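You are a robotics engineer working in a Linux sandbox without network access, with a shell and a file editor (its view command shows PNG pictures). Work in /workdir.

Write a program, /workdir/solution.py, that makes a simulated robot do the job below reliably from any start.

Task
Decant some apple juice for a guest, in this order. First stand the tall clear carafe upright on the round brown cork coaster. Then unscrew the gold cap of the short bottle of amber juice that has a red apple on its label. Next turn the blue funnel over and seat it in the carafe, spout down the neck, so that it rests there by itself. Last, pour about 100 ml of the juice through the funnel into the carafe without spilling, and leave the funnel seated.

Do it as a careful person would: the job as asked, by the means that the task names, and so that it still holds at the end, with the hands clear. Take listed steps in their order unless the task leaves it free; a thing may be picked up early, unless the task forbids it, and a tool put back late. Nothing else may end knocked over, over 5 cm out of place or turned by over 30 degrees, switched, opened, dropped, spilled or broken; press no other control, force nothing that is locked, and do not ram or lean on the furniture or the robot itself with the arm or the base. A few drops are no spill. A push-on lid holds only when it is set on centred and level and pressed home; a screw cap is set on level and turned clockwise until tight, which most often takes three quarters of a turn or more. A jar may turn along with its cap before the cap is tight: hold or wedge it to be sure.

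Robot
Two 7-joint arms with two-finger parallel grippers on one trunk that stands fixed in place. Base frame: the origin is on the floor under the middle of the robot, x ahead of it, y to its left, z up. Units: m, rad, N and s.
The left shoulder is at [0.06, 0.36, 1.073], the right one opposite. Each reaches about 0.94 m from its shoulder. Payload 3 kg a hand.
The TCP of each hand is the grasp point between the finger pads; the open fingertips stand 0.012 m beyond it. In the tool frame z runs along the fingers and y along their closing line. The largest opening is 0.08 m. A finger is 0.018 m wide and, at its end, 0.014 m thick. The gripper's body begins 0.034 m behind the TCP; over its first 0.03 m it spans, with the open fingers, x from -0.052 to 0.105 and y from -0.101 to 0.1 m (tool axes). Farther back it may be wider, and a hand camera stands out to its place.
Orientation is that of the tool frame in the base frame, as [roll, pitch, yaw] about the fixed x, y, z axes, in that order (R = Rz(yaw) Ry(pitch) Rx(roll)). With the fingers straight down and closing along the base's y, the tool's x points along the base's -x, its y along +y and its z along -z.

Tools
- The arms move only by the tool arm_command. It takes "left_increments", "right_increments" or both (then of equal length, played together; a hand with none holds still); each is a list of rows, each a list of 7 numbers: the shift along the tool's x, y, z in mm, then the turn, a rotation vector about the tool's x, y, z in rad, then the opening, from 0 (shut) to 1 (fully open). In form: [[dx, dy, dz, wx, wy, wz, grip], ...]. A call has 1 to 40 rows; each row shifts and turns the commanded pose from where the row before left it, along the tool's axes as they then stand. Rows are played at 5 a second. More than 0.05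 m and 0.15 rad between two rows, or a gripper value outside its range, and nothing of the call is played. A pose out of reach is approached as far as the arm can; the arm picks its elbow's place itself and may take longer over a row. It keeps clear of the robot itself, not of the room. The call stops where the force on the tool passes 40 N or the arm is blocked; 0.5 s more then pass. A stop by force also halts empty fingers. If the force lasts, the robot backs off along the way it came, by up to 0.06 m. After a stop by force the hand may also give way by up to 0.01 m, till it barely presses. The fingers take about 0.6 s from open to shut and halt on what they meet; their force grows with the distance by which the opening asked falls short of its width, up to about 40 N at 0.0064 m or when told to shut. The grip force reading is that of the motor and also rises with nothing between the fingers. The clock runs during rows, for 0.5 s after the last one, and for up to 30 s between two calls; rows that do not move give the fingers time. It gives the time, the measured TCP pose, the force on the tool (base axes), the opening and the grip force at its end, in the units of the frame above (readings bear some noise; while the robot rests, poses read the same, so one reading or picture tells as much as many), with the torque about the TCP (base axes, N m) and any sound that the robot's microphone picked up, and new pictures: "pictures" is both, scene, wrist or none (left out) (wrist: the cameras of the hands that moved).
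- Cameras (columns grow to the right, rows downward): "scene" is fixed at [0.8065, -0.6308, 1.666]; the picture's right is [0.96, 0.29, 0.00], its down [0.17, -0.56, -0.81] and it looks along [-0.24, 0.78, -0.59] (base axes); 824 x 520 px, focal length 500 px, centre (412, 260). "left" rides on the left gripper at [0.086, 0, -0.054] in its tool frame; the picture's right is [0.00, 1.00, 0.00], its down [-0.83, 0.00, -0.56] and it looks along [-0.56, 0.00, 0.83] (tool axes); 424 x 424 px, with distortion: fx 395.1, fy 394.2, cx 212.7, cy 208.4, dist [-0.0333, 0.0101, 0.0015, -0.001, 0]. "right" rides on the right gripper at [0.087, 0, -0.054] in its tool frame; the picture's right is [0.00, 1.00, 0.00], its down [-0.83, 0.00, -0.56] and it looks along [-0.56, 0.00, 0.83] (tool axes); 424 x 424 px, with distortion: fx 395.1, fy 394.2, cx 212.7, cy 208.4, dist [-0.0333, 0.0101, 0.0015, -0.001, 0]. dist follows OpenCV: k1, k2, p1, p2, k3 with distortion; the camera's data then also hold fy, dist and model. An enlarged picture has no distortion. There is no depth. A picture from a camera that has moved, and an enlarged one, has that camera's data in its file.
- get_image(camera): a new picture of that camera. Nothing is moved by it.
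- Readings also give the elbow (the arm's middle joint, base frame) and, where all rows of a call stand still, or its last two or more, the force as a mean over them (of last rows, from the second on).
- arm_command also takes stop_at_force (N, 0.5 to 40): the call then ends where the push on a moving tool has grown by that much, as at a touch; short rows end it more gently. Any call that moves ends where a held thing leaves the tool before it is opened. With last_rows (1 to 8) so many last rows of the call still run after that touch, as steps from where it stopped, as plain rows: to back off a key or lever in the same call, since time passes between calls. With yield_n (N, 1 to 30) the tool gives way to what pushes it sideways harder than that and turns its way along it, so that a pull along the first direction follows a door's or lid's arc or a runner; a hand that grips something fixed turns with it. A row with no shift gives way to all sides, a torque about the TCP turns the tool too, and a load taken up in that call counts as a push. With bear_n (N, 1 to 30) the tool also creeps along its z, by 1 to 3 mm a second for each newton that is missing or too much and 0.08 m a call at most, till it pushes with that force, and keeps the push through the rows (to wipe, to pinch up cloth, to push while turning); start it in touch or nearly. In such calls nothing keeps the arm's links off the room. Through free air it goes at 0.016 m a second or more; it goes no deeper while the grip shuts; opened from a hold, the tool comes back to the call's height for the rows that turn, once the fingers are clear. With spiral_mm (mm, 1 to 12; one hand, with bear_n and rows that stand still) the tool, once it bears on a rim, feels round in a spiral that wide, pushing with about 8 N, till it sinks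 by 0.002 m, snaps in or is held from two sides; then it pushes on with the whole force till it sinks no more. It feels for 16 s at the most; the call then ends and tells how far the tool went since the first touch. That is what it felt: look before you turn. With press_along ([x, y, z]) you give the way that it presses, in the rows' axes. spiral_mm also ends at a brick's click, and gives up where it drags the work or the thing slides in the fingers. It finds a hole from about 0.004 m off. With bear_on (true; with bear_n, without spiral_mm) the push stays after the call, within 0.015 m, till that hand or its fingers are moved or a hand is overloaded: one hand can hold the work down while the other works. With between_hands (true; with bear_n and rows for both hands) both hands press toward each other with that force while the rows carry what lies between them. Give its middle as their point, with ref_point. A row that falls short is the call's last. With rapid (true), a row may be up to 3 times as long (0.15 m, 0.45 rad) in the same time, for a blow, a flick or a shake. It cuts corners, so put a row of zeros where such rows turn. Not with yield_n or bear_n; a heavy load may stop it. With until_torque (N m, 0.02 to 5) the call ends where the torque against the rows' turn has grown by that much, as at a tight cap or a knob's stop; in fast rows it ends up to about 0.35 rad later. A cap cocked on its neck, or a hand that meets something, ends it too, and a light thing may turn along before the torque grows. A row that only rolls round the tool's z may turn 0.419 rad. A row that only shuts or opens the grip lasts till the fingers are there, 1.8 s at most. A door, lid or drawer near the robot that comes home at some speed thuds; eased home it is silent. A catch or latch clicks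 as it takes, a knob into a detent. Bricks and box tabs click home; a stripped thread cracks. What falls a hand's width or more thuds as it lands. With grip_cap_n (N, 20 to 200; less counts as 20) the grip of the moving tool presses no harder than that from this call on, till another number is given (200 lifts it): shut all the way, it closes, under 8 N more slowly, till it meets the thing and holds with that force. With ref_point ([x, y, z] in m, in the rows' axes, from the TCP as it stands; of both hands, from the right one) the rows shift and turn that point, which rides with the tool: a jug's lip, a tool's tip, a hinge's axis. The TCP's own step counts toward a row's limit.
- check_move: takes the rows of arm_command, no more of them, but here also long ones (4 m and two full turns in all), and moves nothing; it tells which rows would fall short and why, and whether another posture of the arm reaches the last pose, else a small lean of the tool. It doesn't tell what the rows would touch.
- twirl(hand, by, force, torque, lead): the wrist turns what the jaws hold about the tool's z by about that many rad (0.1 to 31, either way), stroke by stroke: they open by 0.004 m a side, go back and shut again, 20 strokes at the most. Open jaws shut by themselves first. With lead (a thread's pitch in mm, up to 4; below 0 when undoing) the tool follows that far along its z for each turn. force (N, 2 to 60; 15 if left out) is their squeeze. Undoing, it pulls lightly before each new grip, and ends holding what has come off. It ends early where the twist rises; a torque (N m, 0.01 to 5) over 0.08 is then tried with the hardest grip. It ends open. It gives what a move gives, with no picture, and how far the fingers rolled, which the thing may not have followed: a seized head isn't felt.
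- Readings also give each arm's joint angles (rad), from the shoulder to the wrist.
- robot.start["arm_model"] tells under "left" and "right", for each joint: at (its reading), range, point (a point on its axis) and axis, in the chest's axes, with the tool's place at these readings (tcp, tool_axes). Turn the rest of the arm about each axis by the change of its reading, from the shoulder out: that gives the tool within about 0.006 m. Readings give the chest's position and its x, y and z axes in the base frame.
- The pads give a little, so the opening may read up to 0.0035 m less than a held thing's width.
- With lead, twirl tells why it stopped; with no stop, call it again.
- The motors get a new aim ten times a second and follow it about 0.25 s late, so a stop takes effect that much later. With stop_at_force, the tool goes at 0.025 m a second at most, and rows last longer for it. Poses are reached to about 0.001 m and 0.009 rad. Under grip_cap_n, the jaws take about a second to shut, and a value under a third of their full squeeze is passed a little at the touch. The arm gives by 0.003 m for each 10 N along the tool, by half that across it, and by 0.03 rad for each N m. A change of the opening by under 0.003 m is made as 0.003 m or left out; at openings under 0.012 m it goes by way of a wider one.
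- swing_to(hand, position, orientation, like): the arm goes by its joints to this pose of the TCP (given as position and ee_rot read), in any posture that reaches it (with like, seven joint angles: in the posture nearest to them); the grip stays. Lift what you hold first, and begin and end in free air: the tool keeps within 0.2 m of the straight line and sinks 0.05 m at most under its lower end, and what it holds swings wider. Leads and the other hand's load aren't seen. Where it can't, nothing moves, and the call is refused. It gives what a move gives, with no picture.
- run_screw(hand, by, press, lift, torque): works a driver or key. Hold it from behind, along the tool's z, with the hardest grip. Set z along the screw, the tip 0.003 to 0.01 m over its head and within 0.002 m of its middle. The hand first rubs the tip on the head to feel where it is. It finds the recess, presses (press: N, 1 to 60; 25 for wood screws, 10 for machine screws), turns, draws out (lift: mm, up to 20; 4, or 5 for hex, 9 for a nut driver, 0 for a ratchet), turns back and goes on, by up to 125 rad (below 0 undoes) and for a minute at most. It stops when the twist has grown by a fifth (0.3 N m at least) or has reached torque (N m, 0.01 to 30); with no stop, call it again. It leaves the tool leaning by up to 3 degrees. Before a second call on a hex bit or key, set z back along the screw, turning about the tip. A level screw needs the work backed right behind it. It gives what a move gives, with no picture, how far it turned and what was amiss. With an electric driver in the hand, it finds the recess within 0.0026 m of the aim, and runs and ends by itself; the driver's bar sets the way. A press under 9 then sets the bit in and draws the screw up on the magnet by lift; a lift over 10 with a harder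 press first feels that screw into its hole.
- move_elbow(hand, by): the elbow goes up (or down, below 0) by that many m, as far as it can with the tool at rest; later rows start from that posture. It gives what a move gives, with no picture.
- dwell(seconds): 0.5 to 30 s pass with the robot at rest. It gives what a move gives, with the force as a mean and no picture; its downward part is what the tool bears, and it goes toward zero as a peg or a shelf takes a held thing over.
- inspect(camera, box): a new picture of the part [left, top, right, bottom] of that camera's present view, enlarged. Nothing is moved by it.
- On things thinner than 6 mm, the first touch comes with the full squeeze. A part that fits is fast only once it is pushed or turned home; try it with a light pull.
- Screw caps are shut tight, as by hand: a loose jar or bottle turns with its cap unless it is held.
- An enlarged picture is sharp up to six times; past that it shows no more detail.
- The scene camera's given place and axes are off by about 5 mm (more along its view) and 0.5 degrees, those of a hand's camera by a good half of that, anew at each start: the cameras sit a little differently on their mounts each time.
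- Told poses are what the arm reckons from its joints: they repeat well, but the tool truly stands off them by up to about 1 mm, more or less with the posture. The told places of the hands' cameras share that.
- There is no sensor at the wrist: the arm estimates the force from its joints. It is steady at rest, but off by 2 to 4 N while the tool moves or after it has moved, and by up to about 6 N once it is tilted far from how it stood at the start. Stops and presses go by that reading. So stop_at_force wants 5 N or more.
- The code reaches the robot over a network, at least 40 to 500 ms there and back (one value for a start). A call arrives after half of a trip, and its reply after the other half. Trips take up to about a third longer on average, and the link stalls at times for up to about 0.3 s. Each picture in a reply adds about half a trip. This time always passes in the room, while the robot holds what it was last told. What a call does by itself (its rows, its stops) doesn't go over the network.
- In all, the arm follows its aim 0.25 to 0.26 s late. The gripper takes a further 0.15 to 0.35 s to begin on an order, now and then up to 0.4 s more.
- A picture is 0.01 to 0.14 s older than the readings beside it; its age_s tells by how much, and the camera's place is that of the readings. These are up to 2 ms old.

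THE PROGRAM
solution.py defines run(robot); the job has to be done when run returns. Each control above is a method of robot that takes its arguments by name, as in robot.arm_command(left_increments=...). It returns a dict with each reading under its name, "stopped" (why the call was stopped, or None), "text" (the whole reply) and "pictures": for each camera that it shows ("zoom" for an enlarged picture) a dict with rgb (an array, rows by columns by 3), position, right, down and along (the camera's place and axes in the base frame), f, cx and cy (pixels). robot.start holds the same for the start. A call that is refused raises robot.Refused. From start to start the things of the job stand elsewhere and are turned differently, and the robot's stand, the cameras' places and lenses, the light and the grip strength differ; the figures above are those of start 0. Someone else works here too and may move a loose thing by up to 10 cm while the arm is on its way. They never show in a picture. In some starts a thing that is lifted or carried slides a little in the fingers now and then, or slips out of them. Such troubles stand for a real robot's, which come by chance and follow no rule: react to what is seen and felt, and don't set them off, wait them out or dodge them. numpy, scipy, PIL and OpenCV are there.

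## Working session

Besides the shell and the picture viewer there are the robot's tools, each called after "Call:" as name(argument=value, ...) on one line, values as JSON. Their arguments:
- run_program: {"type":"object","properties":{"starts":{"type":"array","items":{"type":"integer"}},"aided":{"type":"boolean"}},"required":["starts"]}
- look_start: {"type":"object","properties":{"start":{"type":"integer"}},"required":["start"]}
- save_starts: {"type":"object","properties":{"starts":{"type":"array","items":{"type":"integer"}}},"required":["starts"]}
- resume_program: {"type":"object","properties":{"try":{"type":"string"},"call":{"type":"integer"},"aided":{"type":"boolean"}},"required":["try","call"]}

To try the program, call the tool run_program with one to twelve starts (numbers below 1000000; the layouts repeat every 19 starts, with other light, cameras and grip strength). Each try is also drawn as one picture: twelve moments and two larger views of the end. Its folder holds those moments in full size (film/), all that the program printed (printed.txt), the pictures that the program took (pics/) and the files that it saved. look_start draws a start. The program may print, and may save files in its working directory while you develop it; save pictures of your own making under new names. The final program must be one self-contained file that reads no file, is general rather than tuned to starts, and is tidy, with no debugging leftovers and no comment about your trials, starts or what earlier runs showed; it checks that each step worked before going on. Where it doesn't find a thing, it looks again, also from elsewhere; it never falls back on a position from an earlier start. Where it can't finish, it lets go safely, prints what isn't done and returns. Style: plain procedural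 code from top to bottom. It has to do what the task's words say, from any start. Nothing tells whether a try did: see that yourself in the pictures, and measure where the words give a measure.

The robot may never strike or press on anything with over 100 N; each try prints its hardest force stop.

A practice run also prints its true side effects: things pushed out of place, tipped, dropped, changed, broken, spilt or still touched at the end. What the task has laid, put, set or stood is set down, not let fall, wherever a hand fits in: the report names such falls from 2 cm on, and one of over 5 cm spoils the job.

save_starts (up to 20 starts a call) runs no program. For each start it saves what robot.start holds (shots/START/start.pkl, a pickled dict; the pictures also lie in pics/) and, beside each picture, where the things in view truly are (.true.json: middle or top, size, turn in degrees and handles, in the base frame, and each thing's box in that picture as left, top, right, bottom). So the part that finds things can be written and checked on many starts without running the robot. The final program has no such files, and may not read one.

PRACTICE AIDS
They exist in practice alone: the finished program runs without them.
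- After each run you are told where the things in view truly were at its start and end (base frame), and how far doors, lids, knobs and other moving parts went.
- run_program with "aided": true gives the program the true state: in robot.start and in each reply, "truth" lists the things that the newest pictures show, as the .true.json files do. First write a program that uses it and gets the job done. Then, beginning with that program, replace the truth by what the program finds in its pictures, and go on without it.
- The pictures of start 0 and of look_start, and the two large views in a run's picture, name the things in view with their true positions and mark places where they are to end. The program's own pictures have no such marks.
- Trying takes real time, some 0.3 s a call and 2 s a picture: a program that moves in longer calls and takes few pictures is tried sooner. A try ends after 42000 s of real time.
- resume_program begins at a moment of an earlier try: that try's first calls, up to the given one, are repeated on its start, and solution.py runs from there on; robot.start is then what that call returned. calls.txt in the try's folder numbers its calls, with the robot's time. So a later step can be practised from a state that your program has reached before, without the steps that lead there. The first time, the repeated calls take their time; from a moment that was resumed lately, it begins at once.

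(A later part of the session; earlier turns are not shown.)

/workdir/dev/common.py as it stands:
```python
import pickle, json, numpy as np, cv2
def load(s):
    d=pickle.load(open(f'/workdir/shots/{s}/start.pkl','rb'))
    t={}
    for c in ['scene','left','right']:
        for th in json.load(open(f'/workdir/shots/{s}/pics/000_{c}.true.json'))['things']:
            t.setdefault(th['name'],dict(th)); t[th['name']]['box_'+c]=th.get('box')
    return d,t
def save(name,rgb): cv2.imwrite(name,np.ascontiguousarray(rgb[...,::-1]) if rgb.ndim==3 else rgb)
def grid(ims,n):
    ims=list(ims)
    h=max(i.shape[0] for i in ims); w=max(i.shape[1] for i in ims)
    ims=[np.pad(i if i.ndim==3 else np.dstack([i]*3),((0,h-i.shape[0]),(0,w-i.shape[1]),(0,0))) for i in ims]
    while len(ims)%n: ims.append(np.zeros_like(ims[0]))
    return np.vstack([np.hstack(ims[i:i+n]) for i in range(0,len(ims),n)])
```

View /workdir/dev/sc0.png

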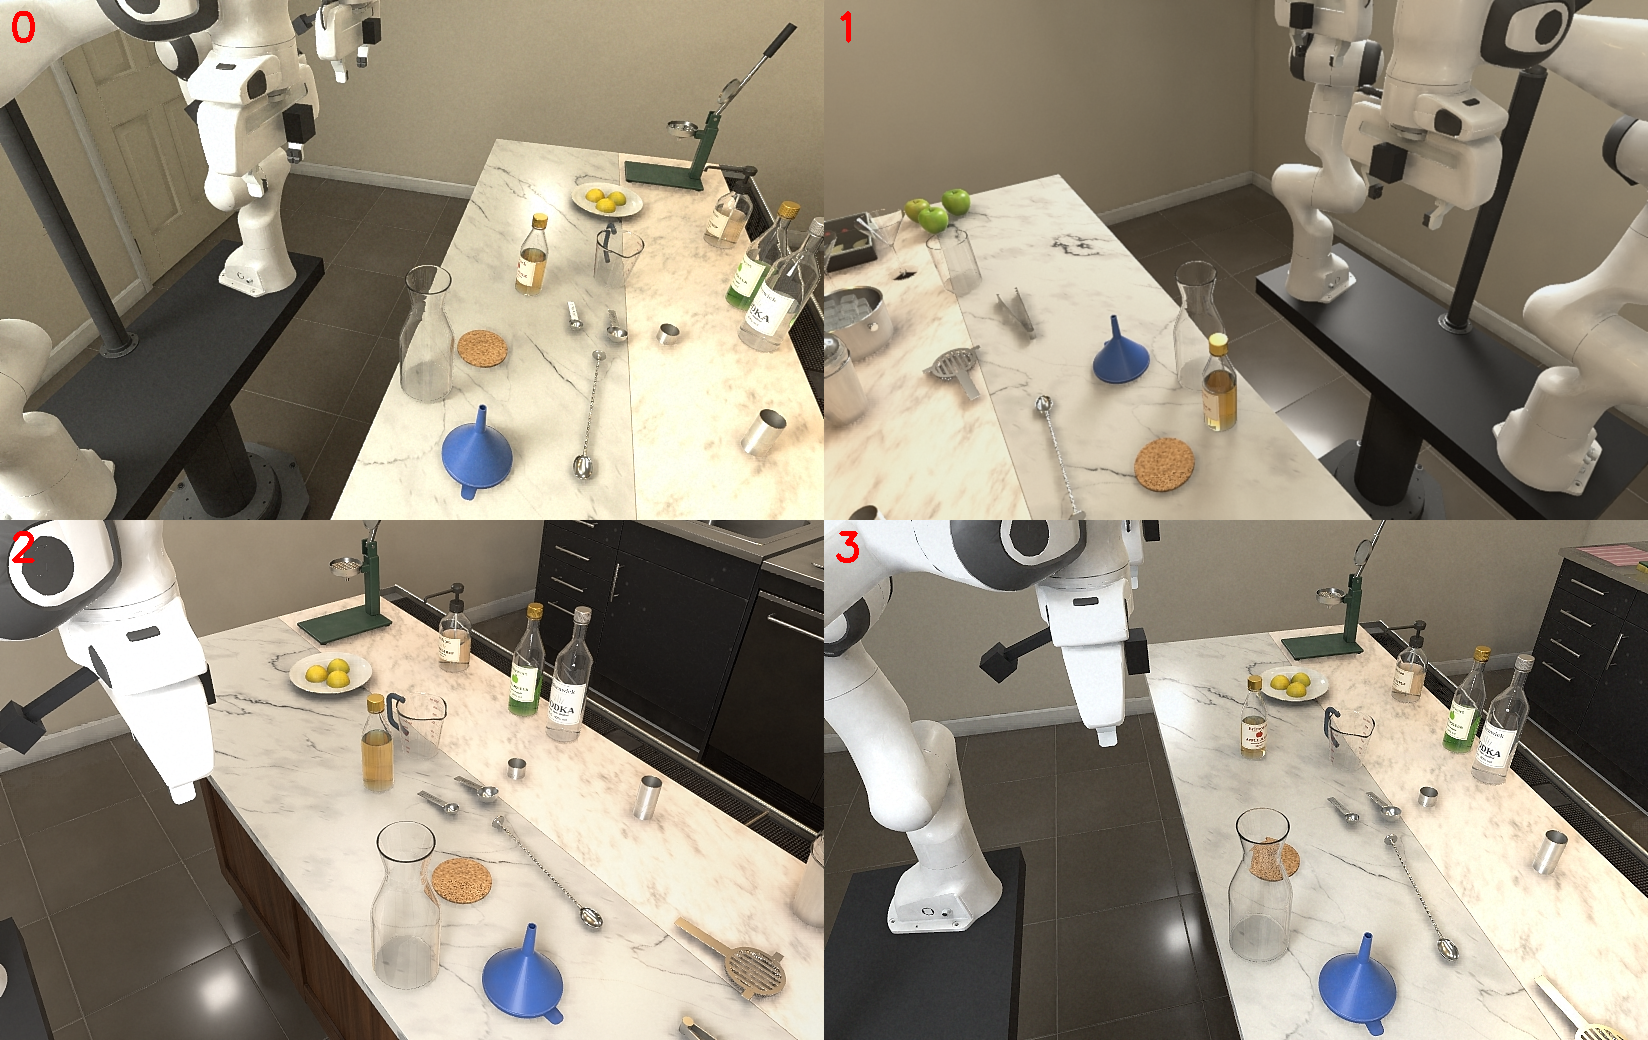

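View /workdir/dev/sc4.png

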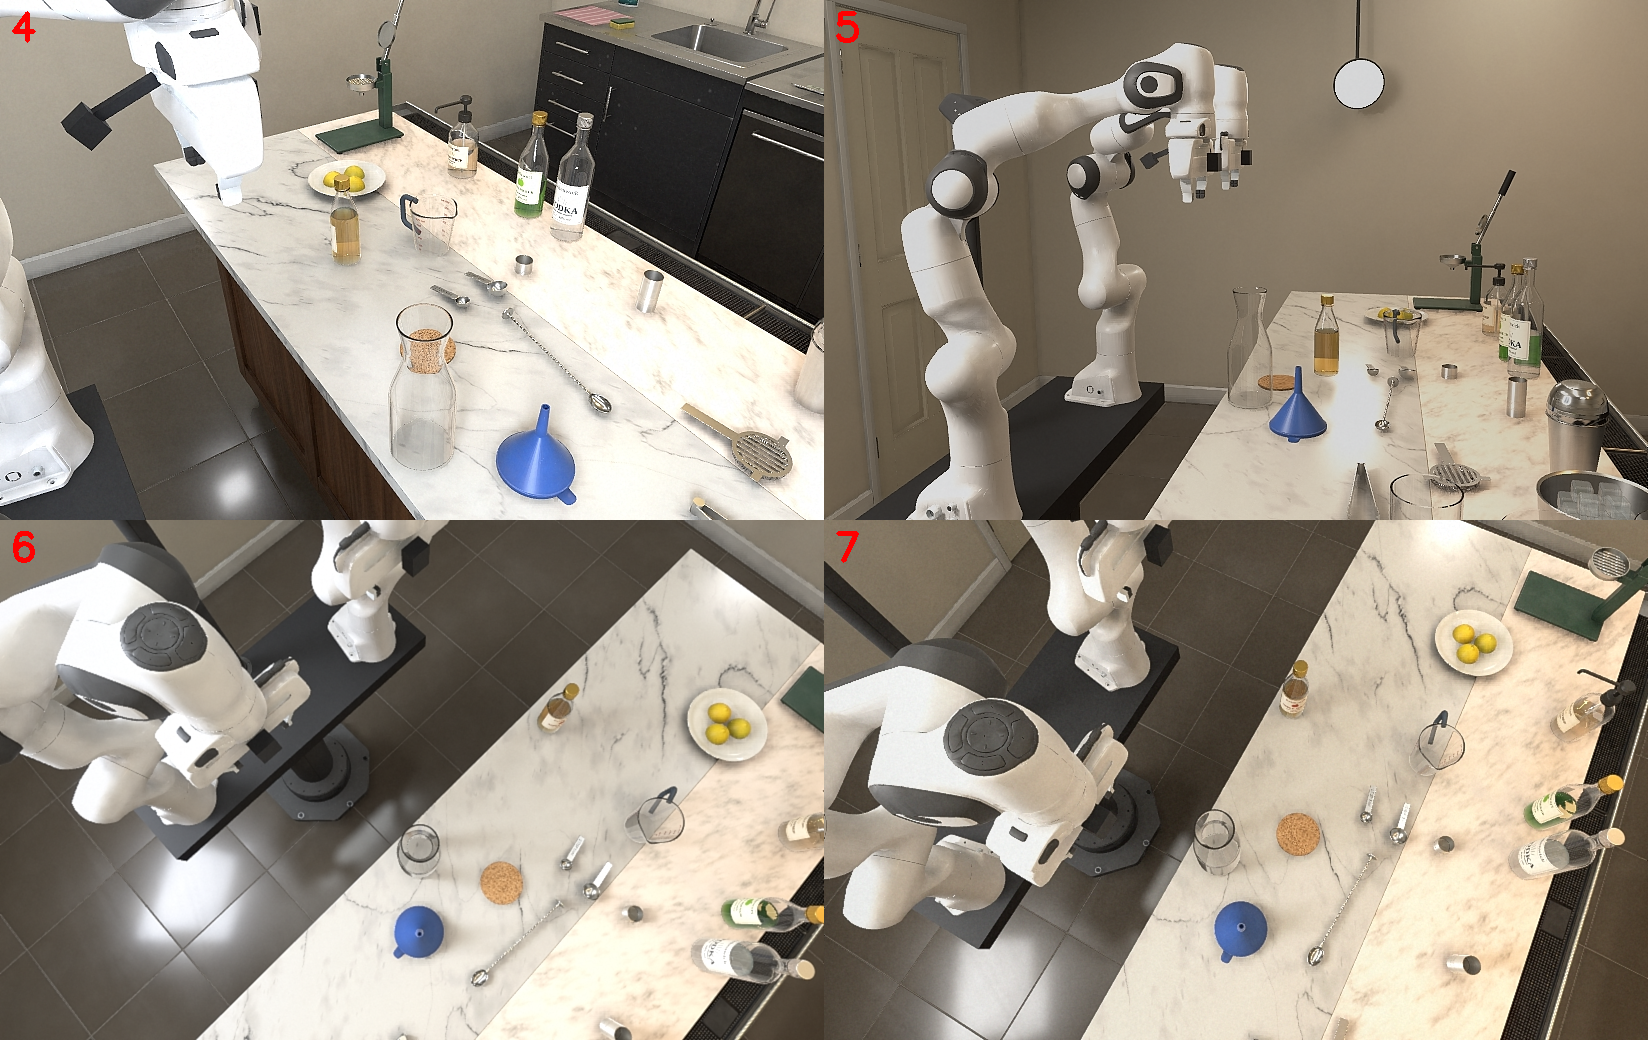

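View /workdir/dev/sc8.png

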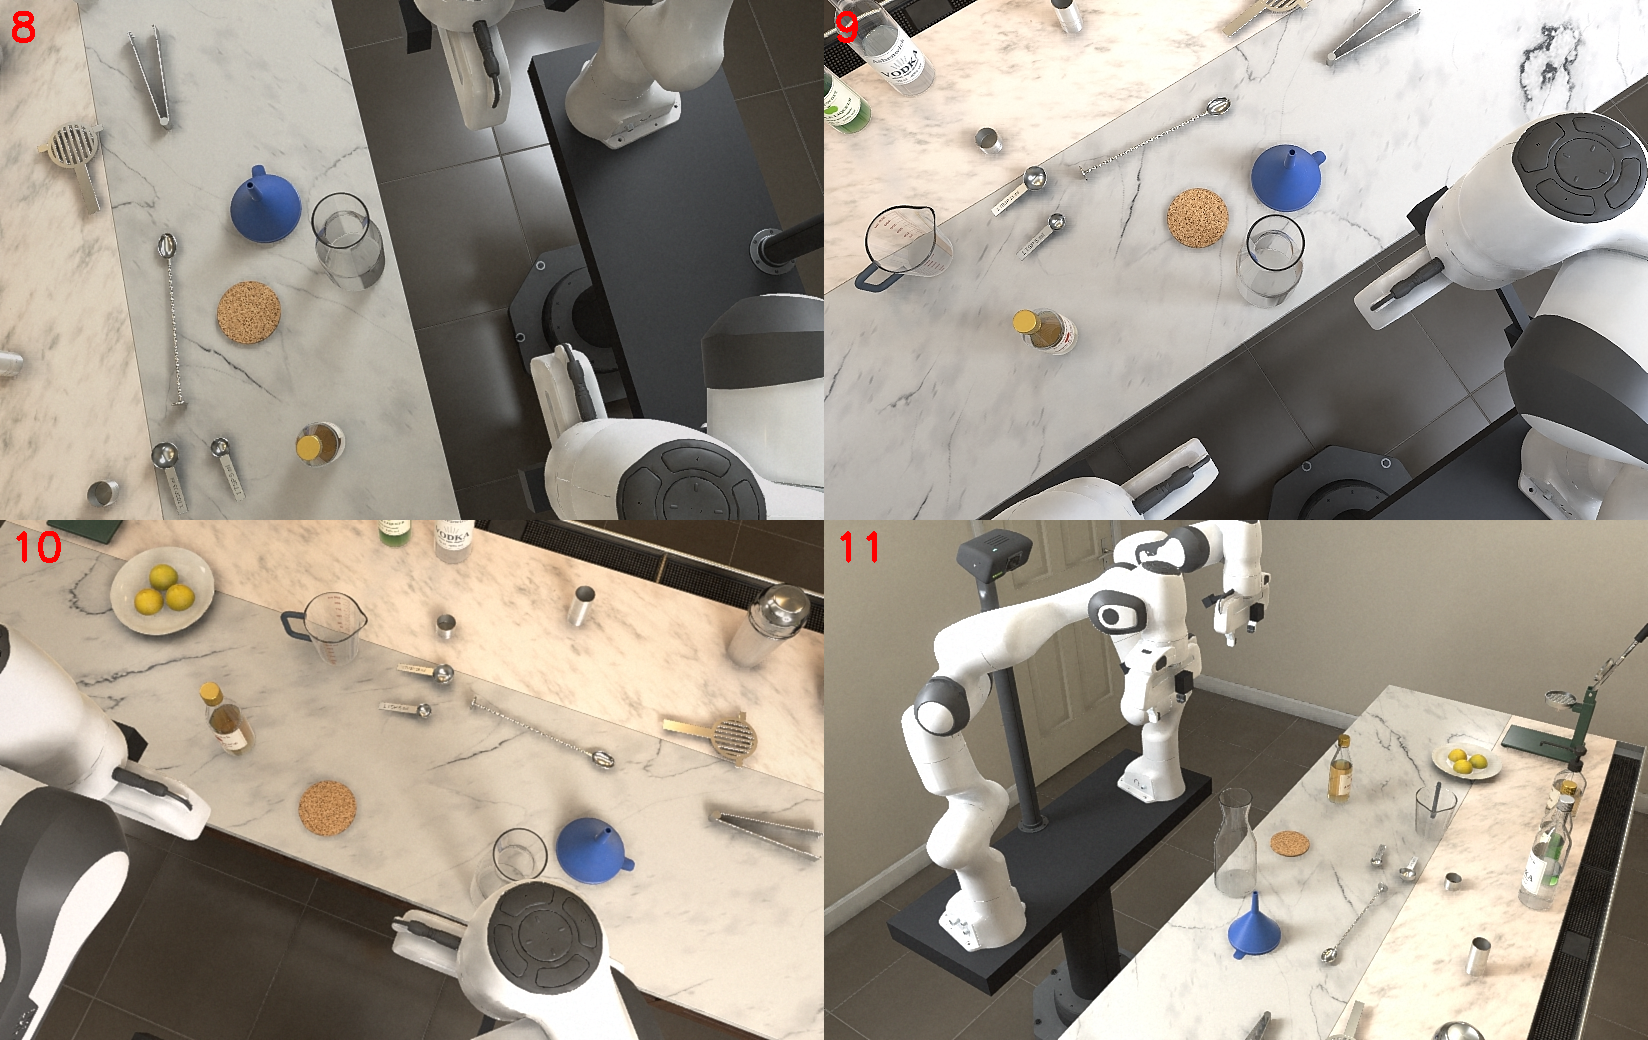

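View /workdir/dev/sc12.png

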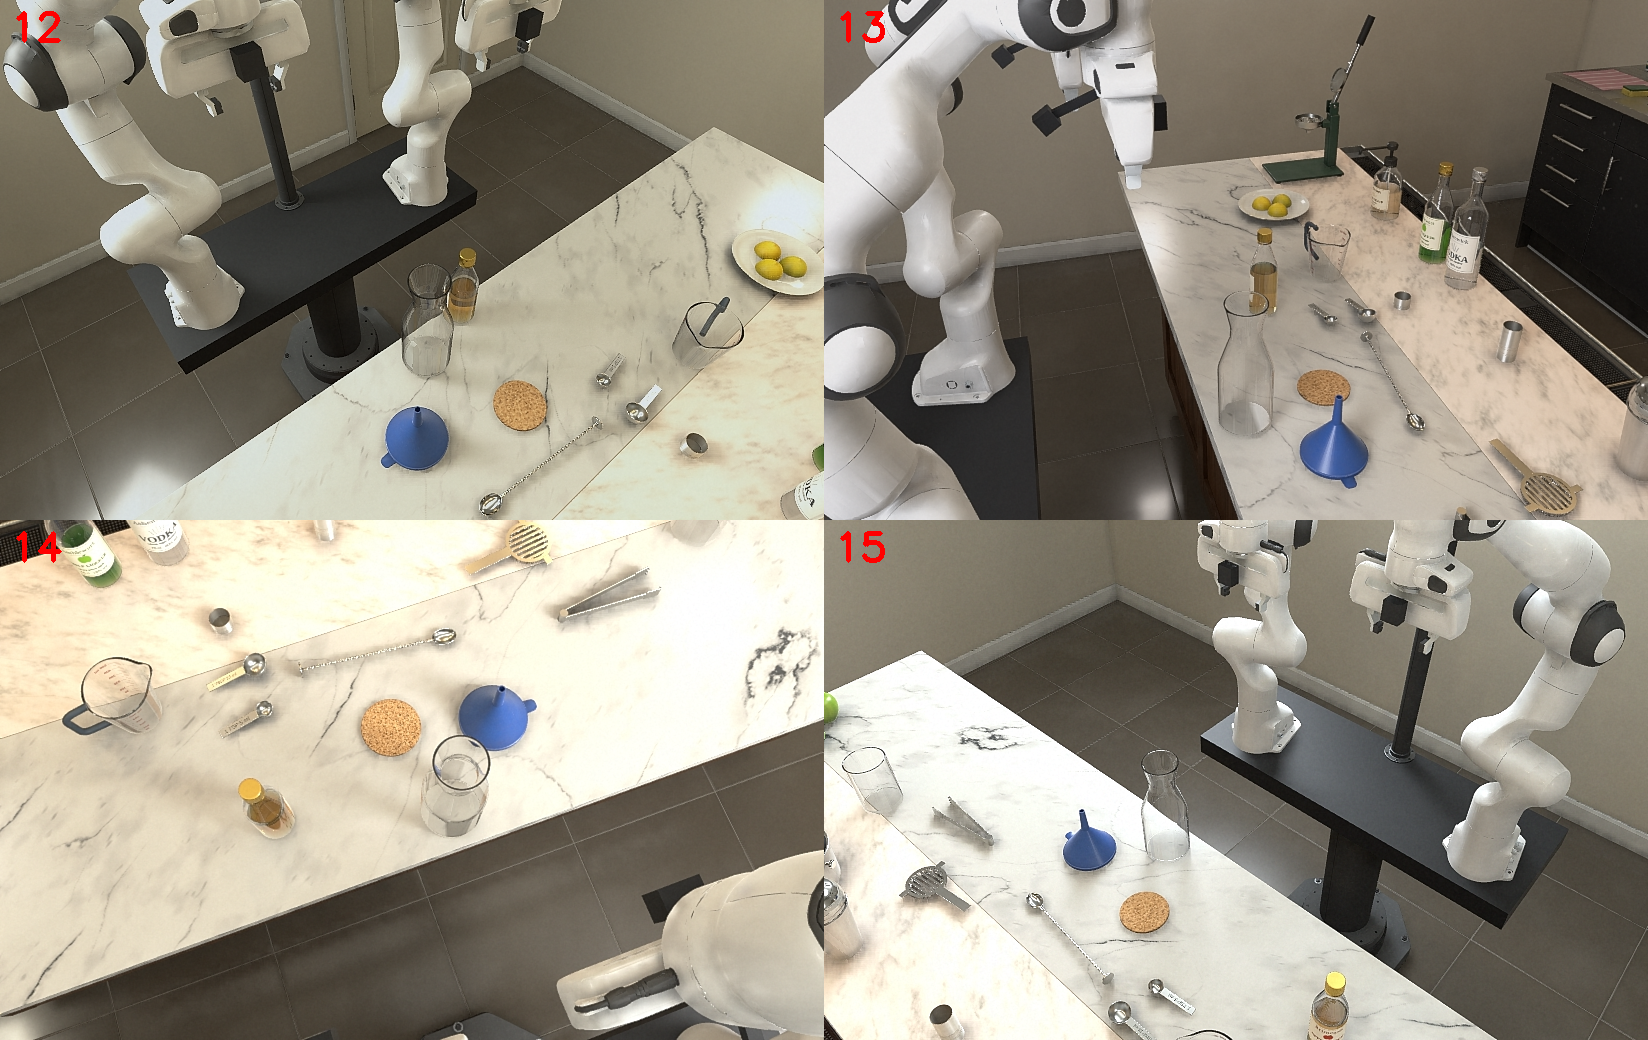

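View /workdir/dev/sc16.png

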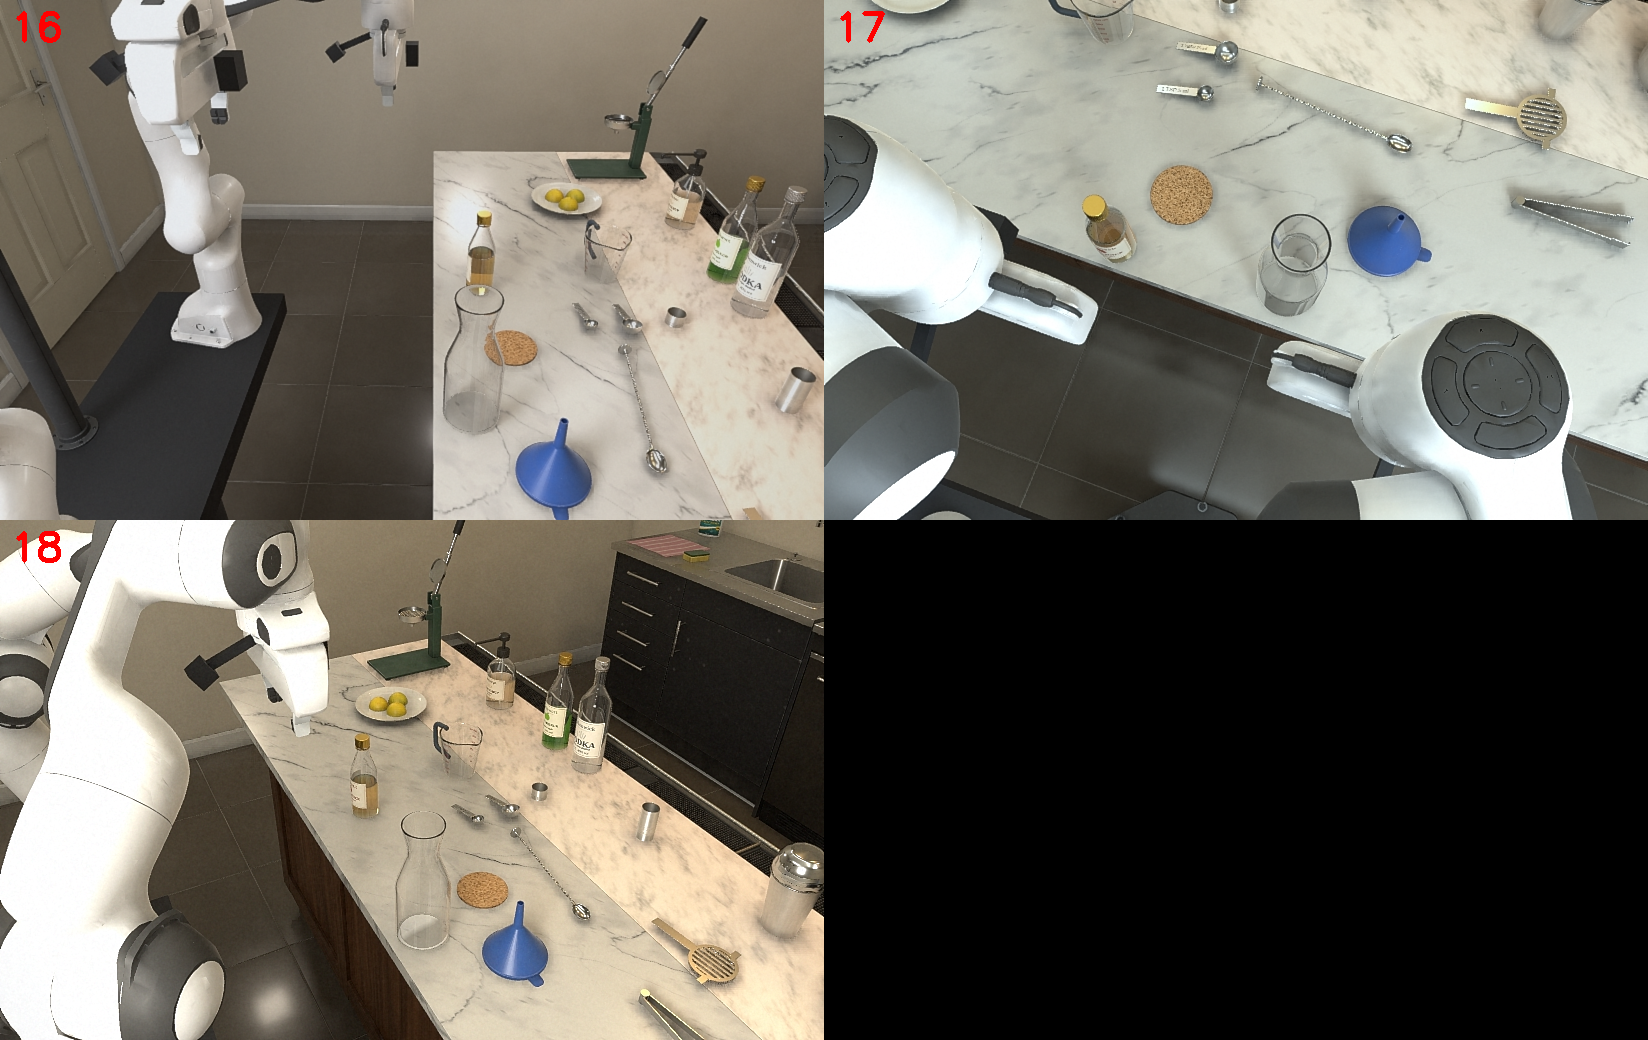

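```bash
cd /workdir/dev; python3 -c "
from common import *
ims=[]
for s in [1,2,5,10,12,14]:
    d,t=load(s)
    for c in ['left','right']:
        p=d['pictures'][c]; print(s,c,p['f'],p['cx'],p['cy'],p.get('dist'),p['rgb'].shape)
        im=p['rgb'].copy(); cv2.putText(im,str(s),(10,40),0,1.3,(255,0,0),3); ims.append(im)
save('w.png',grid(ims,4))
"
cat > /workdir/solution.py <<'E'
import numpy as np, pickle
def run(robot):
    s=robot.start
    print(s.keys()); print([a for a in dir(robot) if not a.startswith('_')])
    print(s['truth'])
    out={}
    p=s['pictures']['scene']
    def proj(P):
        d=np.array(P)-p['position']; z=d@p['along']
        return np.array([p['cx']+p['f']*(d@p['right'])/z,p['cy']+p['f']*(d@p['down'])/z]),z
    for n,P,sz in [('carafe',[0.545, -0.08, 1.045],0.15),('bottle',[0.692, 0.146, 1.016],0.12),('funnel',[0.665, -0.21, 0.982],0.09)]:
        c,z=proj(P); h=p['f']*sz/z
        r=robot.inspect(camera='scene',box=[int(c[0]-h),int(c[1]-h),int(c[0]+h),int(c[1]+h)])
        print(r['text']); print(r.keys())
        q=r['pictures']['zoom']; print({a:(b.shape if a=='rgb' else b) for a,b in q.items()})
        out[n]=q
    pickle.dump(out,open('zoom5.pkl','wb'))
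E
```

```text
1 left 395.1 212.7 208.4 [-0.0333  0.0101  0.0015 -0.001   0.    ] (424, 424, 3)
1 right 395.1 212.7 208.4 [-0.0333  0.0101  0.0015 -0.001   0.    ] (424, 424, 3)
2 left 395.1 212.7 208.4 [-0.0333  0.0101  0.0015 -0.001   0.    ] (424, 424, 3)
2 right 395.1 212.7 208.4 [-0.0333  0.0101  0.0015 -0.001   0.    ] (424, 424, 3)
5 left 395.1 212.7 208.4 [-0.0333  0.0101  0.0015 -0.001   0.    ] (424, 424, 3)
5 right 395.1 212.7 208.4 [-0.0333  0.0101  0.0015 -0.001   0.    ] (424, 424, 3)
10 left 395.1 212.7 208.4 [-0.0333  0.0101  0.0015 -0.001   0.    ] (424, 424, 3)
10 right 395.1 212.7 208.4 [-0.0333  0.0101  0.0015 -0.001   0.    ] (424, 424, 3)
12 left 395.1 212.7 208.4 [-0.0333  0.0101  0.0015 -0.001   0.    ] (424, 424, 3)
12 right 395.1 212.7 208.4 [-0.0333  0.0101  0.0015 -0.001   0.    ] (424, 424, 3)
14 left 395.1 212.7 208.4 [-0.0333  0.0101  0.0015 -0.001   0.    ] (424, 424, 3)
14 right 395.1 212.7 208.4 [-0.0333  0.0101  0.0015 -0.001   0.    ] (424, 424, 3)
```

View /workdir/dev/w.png

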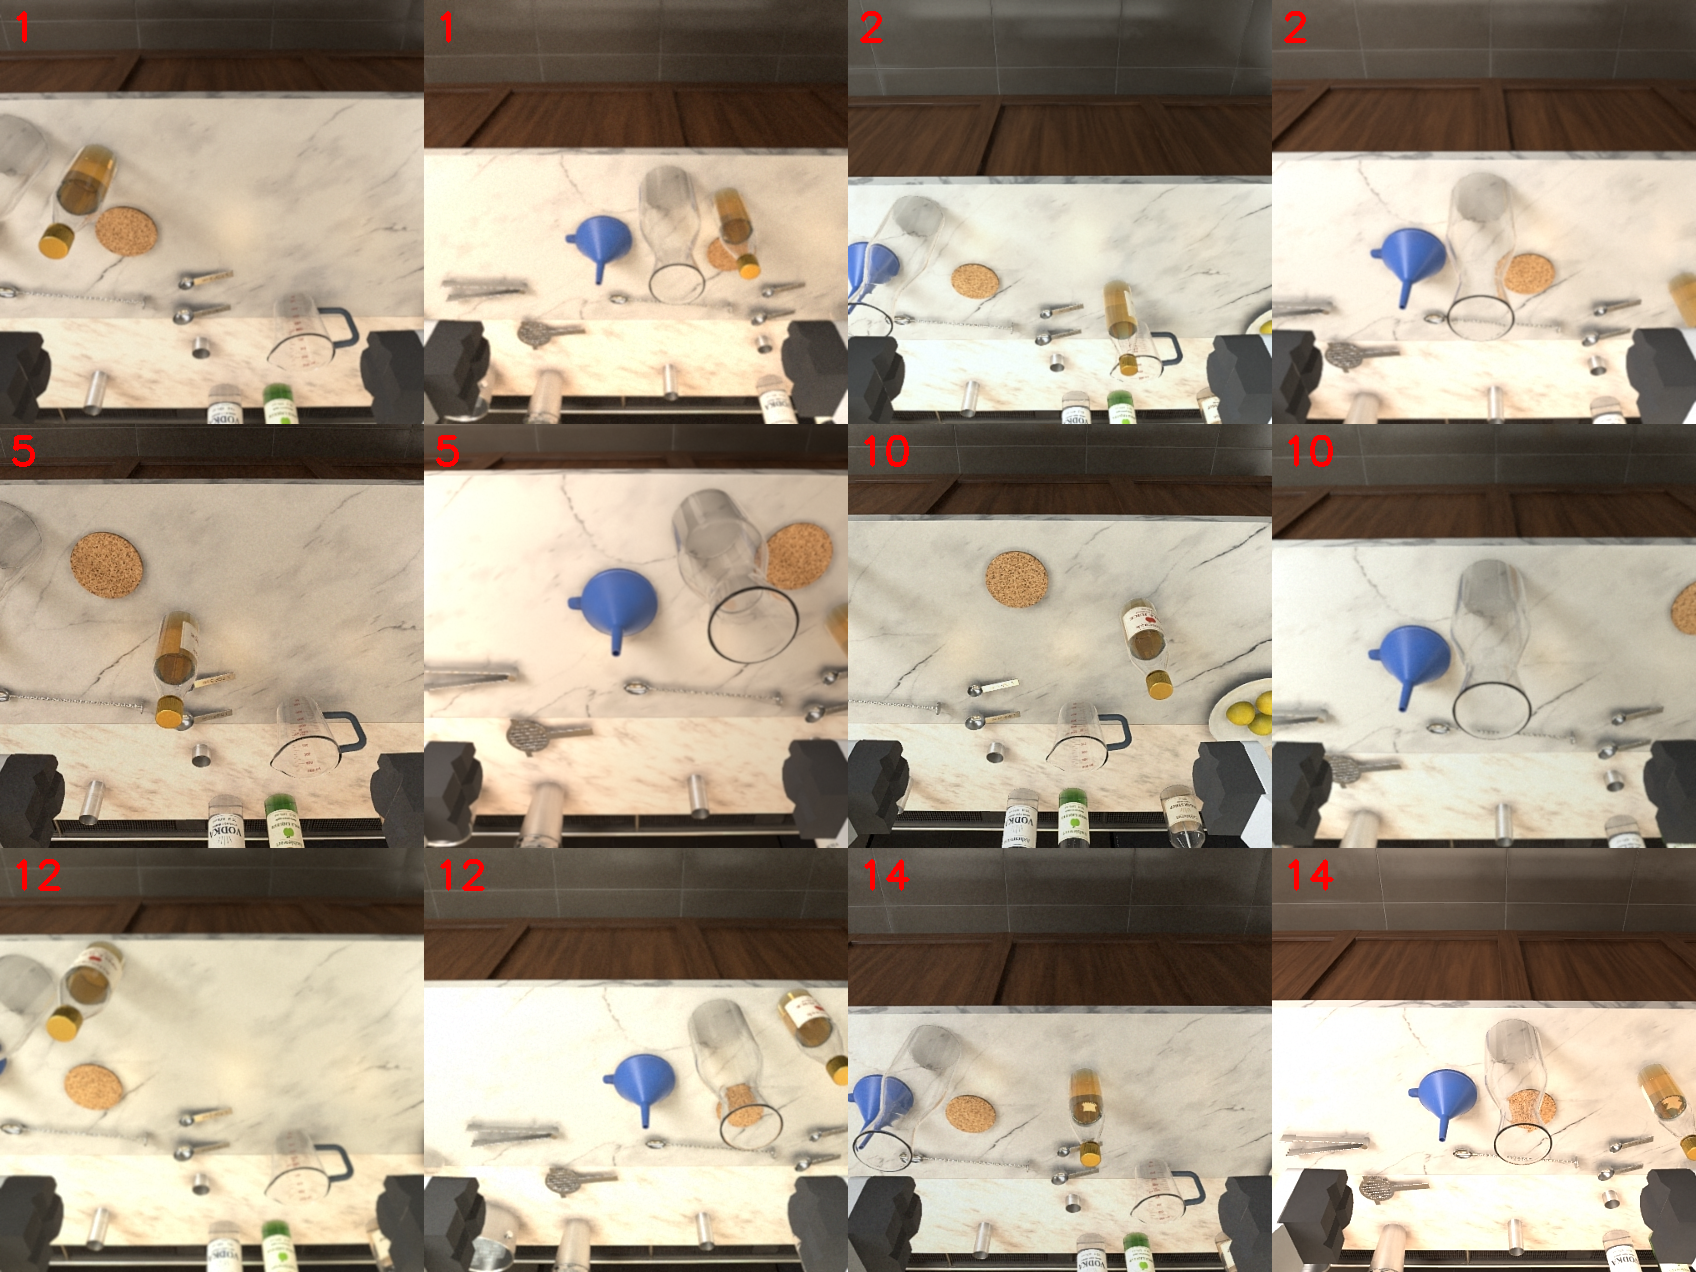

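Call:
run_program(starts=[5], aided=true)

```text
start 5: the program ran to its end; ended at 0 s after 3 calls; force stops 0; side effects: none; picture: runs/002_start5/film.png
truly, at the start (base frame, m): carafe middle [0.545, -0.08, 1.045], turned -90.0 degrees; coaster middle [0.591, 0.049, 0.923], turned 177.0 degrees; apple juice bottle middle [0.692, 0.146, 1.016], turned 169.0 degrees; funnel middle [0.665, -0.21, 0.982], turned -90.0 degrees; apple juice bottle cap middle [0.692, 0.146, 1.106], turned 169.0 degrees
truly, at the end (base frame, m): carafe middle [0.545, -0.08, 1.045], turned -90.0 degrees; coaster middle [0.591, 0.049, 0.923], turned 177.0 degrees; apple juice bottle middle [0.692, 0.146, 1.016], turned 169.0 degrees; funnel middle [0.665, -0.21, 0.982], turned -90.0 degrees; apple juice bottle cap middle [0.692, 0.146, 1.106], turned 169.0 degrees
dict_keys(['stopped', 'text', 'time_s', 'left_position', 'left_ee_rot', 'left_ft_force', 'left_torque', 'left_grip_width', 'left_gripper_force', 'left_joint angles', 'left_elbow', 'right_position', 'right_ee_rot', 'right_ft_force', 'right_torque', 'right_grip_width', 'right_gripper_force', 'right_joint angles', 'right_elbow', 'chest position', 'chest axes', 'truth', 'pictures', 'arm_model'])
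['Refused', 'start']
[{'name': 'carafe', 'centre': [0.545, -0.08, 1.045], 'size': [0.098, 0.098, 0.25], 'yaw': -90.0, 'tilt': 0, 'foot_top_z': [0.92, 1.17]}, {'name': 'coaster', 'centre': [0.591, 0.049, 0.923], 'size': [0.1, 0.1, 0.006], 'yaw': 177.0, 'tilt': 0, 'foot_top_z': [0.92, 0.926]}, {'name': 'apple juice bottle', 'centre': [0.692, 0.146, 1.016], 'size': [0.06, 0.06, 0.193], 'yaw': 169.0, 'tilt': 0, 'foot_top_z': [0.92, 1.113]}, {'name': 'funnel', 'centre': [0.665, -0.21, 0.982], 'size': [0.135, 0.115, 0.125], 'yaw': -90.0, 'tilt': 0, 'foot_top_z': [0.92, 1.045]}, {'name': 'apple juice bottle cap', 'centre': [0.692, 0.146, 1.106], 'size': [0.031, 0.031, 0.02], 'yaw': 169.0, 'tilt': 0, 'foot_top_z': [1.096, 1.116]}]
3.74 times; it has an f, cx and cy of its own
dict_keys(['stopped', 'text', '3.74 times; it has an f, cx and cy of its own', 'truth', 'pictures'])
{'position': array([ 0.823 , -1.5471,  1.4818]), 'right': array([0.9793, 0.2026, 0.    ]), 'down': array([ 0.0332, -0.1607, -0.9864]), 'along': array([-0.1999,  0.966 , -0.1641]), 'f': 2672.4, 'cx': 370.8, 'cy': -59.9, 'age_s': 0.105, 'rgb': (520, 824, 3)}
5.25 times; it has an f, cx and cy of its own
dict_keys(['stopped', 'text', '5.25 times; it has an f, cx and cy of its own', 'truth', 'pictures'])
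{'position': array([ 0.823 , -1.5471,  1.4818]), 'right': array([0.9793, 0.2026, 0.    ]), 'down': array([ 0.0332, -0.1607, -0.9864]), 'along': array([-0.1999,  0.966 , -0.1641]), 'f': 3752.1, 'cx': -47.6, 'cy': -131.3, 'age_s': 0.111, 'rgb': (520, 824, 3)}
5.65 times; it has an f, cx and cy of its own
dict_keys(['stopped', 'text', '5.65 times; it has an f, cx and cy of its own', 'truth', 'pictures'])
{'position': array([ 0.823 , -1.5471,  1.4818]), 'right': array([0.9793, 0.2026, 0.    ]), 'down': array([ 0.0332, -0.1607, -0.9864]), 'along': array([-0.1999,  0.966 , -0.1641]), 'f': 4037.6, 'cx': 81.3, 'cy': -520.0, 'age_s': 0.117, 'rgb': (520, 824, 3)}
```

```bash
cd /workdir; ls -R runs | head -40; cat runs/002_start5/calls.txt; cd dev; python3 -c "
from common import *
z=pickle.load(open('../runs/002_start5/zoom5.pkl','rb'))
save('z.png',grid([cv2.resize(z[k]['rgb'][:,262:562+30],None,fx=1.9,fy=1.9,interpolation=cv2.INTER_CUBIC) for k in z],3))"
```

```text
runs:
002_start5

runs/002_start5:
calls.txt
film
film.png
pics
printed.txt
solution.py
zoom5.pkl

runs/002_start5/film:
00_0s.png
01_0s.png
02_0s.png
03_0s.png
04_0s.png
05_0s.png
06_0s.png
07_0s.png
08_0s.png
09_0s.png
10_0s.png
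11_0s.png

runs/002_start5/pics:
000_left.json
000_left.png
000_right.json
000_right.png
000_scene.json
000_scene.png
001_zoom.json
001_zoom.png
002_zoom.json
002_zoom.png
003_zoom.json
003_zoom.png
1 0.1 s inspect
2 0.2 s inspect
3 0.3 s inspect
```

View /workdir/dev/z.png

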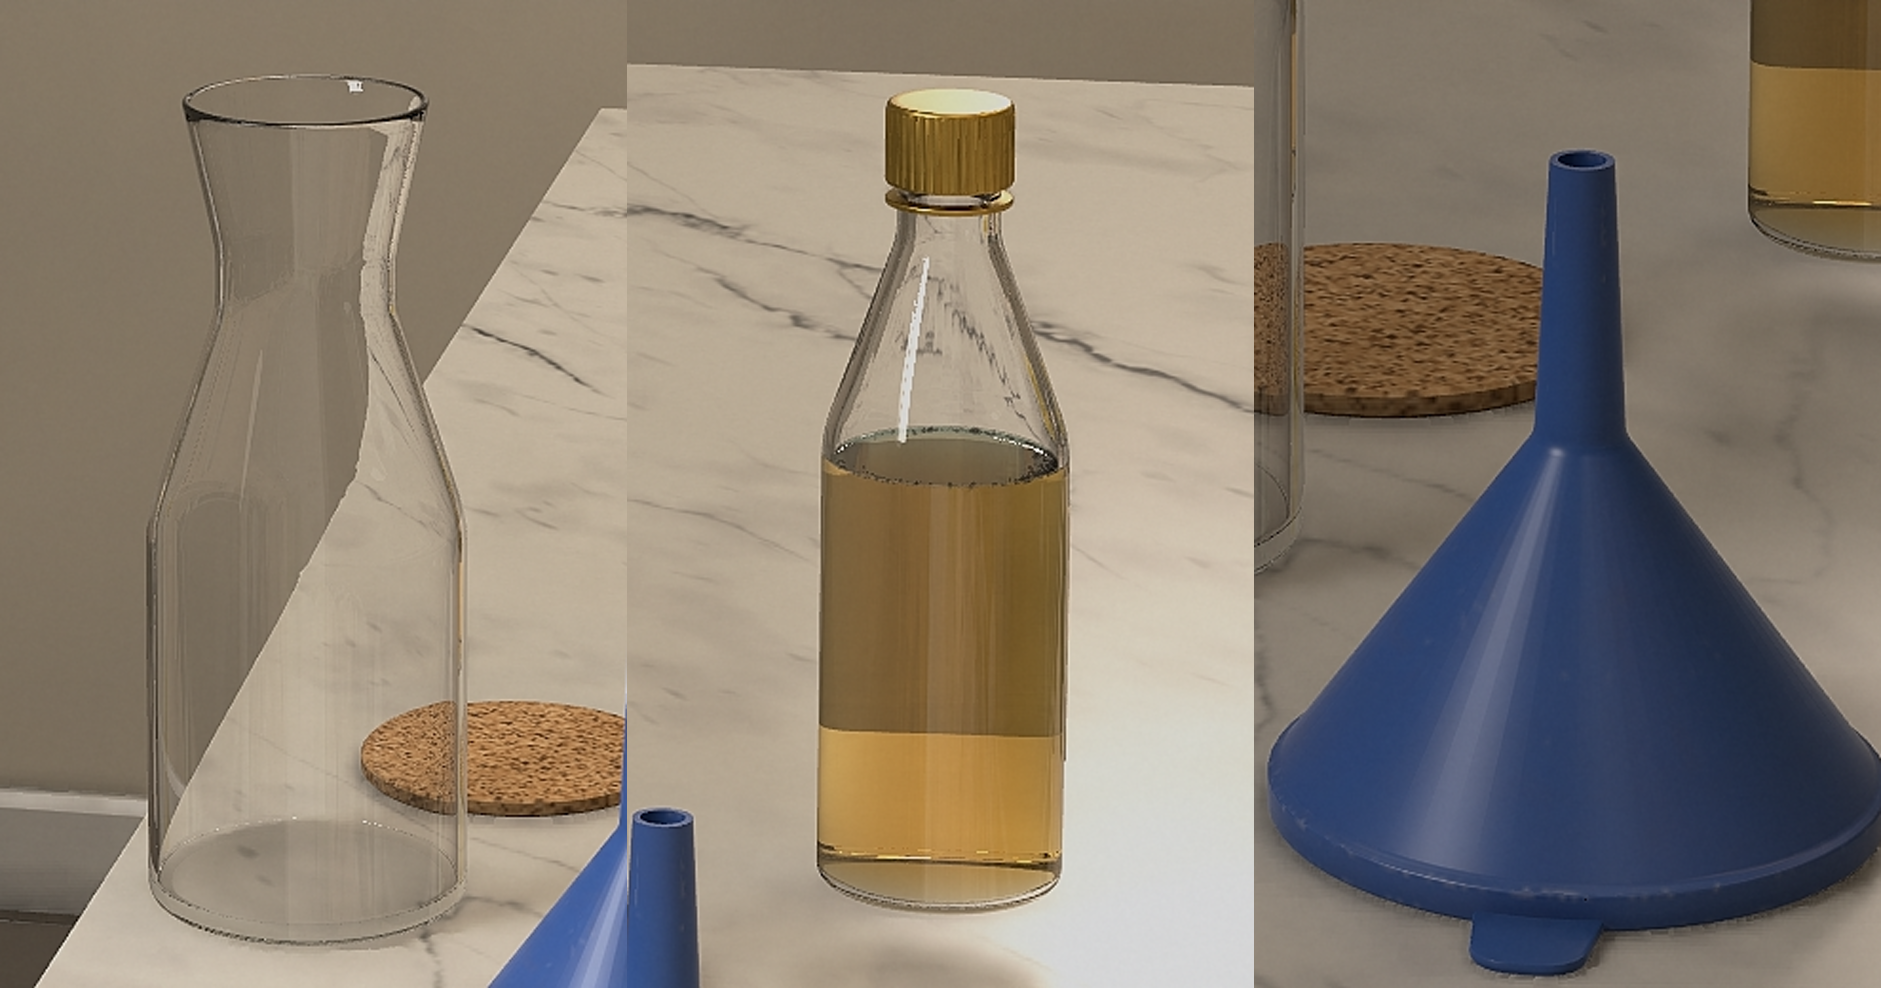

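```bash
cd /workdir/dev; cat > prof.py <<'E'
from common import *
z=pickle.load(open('../runs/002_start5/zoom5.pkl','rb'))
def bp(k,i,u,v,c):
    p=z[k]; u=(u-627*i+0.5)/1.9-0.5+262; v=(v+0.5)/1.9-0.5
    d=p['along']+p['right']*(u-p['cx'])/p['f']+p['down']*(v-p['cy'])/p['f']
    n=np.array([c[0],c[1],0])-p['position']; n[2]=0
    t=((np.array([c[0],c[1],0])-p['position'])@n)/(d@n)
    return p['position']+t*d
for k,i,c,pairs in [('carafe',0,(.545,-.08),[(182,103,429,100),(217,250,391,250),(219,310,392,310),(160,495,455,490),(147,545,466,540),(149,880,467,880)]),
   ('bottle',1,(.692,.146),[(886,102,1015,102),(885,182,1015,182),(885,202,1014,202),(897,215,1002,215),(897,238,1002,238),(828,420,1062,420),(820,460,1070,460),(817,865,1063,870)]),
   ('funnel',2,(.665,-.21),[(1549,160,1615,160),(1535,430,1628,432),(1300,715,1845,715),(1270,765,1885,765),(1268,800,1885,800)])]:
    print(k)
    for a,b,cc,d in pairs:
        A=bp(k,i,a,b,c);B=bp(k,i,cc,d,c)
        print('  z %.4f dia %.4f'%((A[2]+B[2])/2-.92,np.linalg.norm((A-B)[:2])),np.round((A+B)/2,3))
E
python3 prof.py
```

```text
carafe
  z 0.2481 dia 0.0741 [ 0.549 -0.079  1.168]
  z 0.2023 dia 0.0525 [ 0.549 -0.079  1.122]
  z 0.1837 dia 0.0523 [ 0.55  -0.079  1.104]
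  z 0.1267 dia 0.0897 [ 0.55  -0.079  1.047]
  z 0.1109 dia 0.0971 [ 0.55  -0.079  1.031]
  z 0.0032 dia 0.0980 [ 0.551 -0.079  0.923]
bottle
  z 0.1958 dia 0.0309 [0.697 0.146 1.116]
  z 0.1760 dia 0.0312 [0.697 0.146 1.096]
  z 0.1711 dia 0.0310 [0.697 0.146 1.091]
  z 0.1678 dia 0.0252 [0.698 0.146 1.088]
  z 0.1621 dia 0.0252 [0.698 0.146 1.082]
  z 0.1167 dia 0.0564 [0.697 0.146 1.037]
  z 0.1067 dia 0.0604 [0.698 0.146 1.027]
  z 0.0035 dia 0.0600 [0.699 0.147 0.923]
funnel
  z 0.1274 dia 0.0119 [ 0.671 -0.209  1.047]
  z 0.0759 dia 0.0169 [ 0.671 -0.209  0.996]
  z 0.0212 dia 0.0999 [ 0.67  -0.209  0.941]
  z 0.0115 dia 0.1128 [ 0.671 -0.209  0.932]
  z 0.0047 dia 0.1133 [ 0.671 -0.209  0.925]
```

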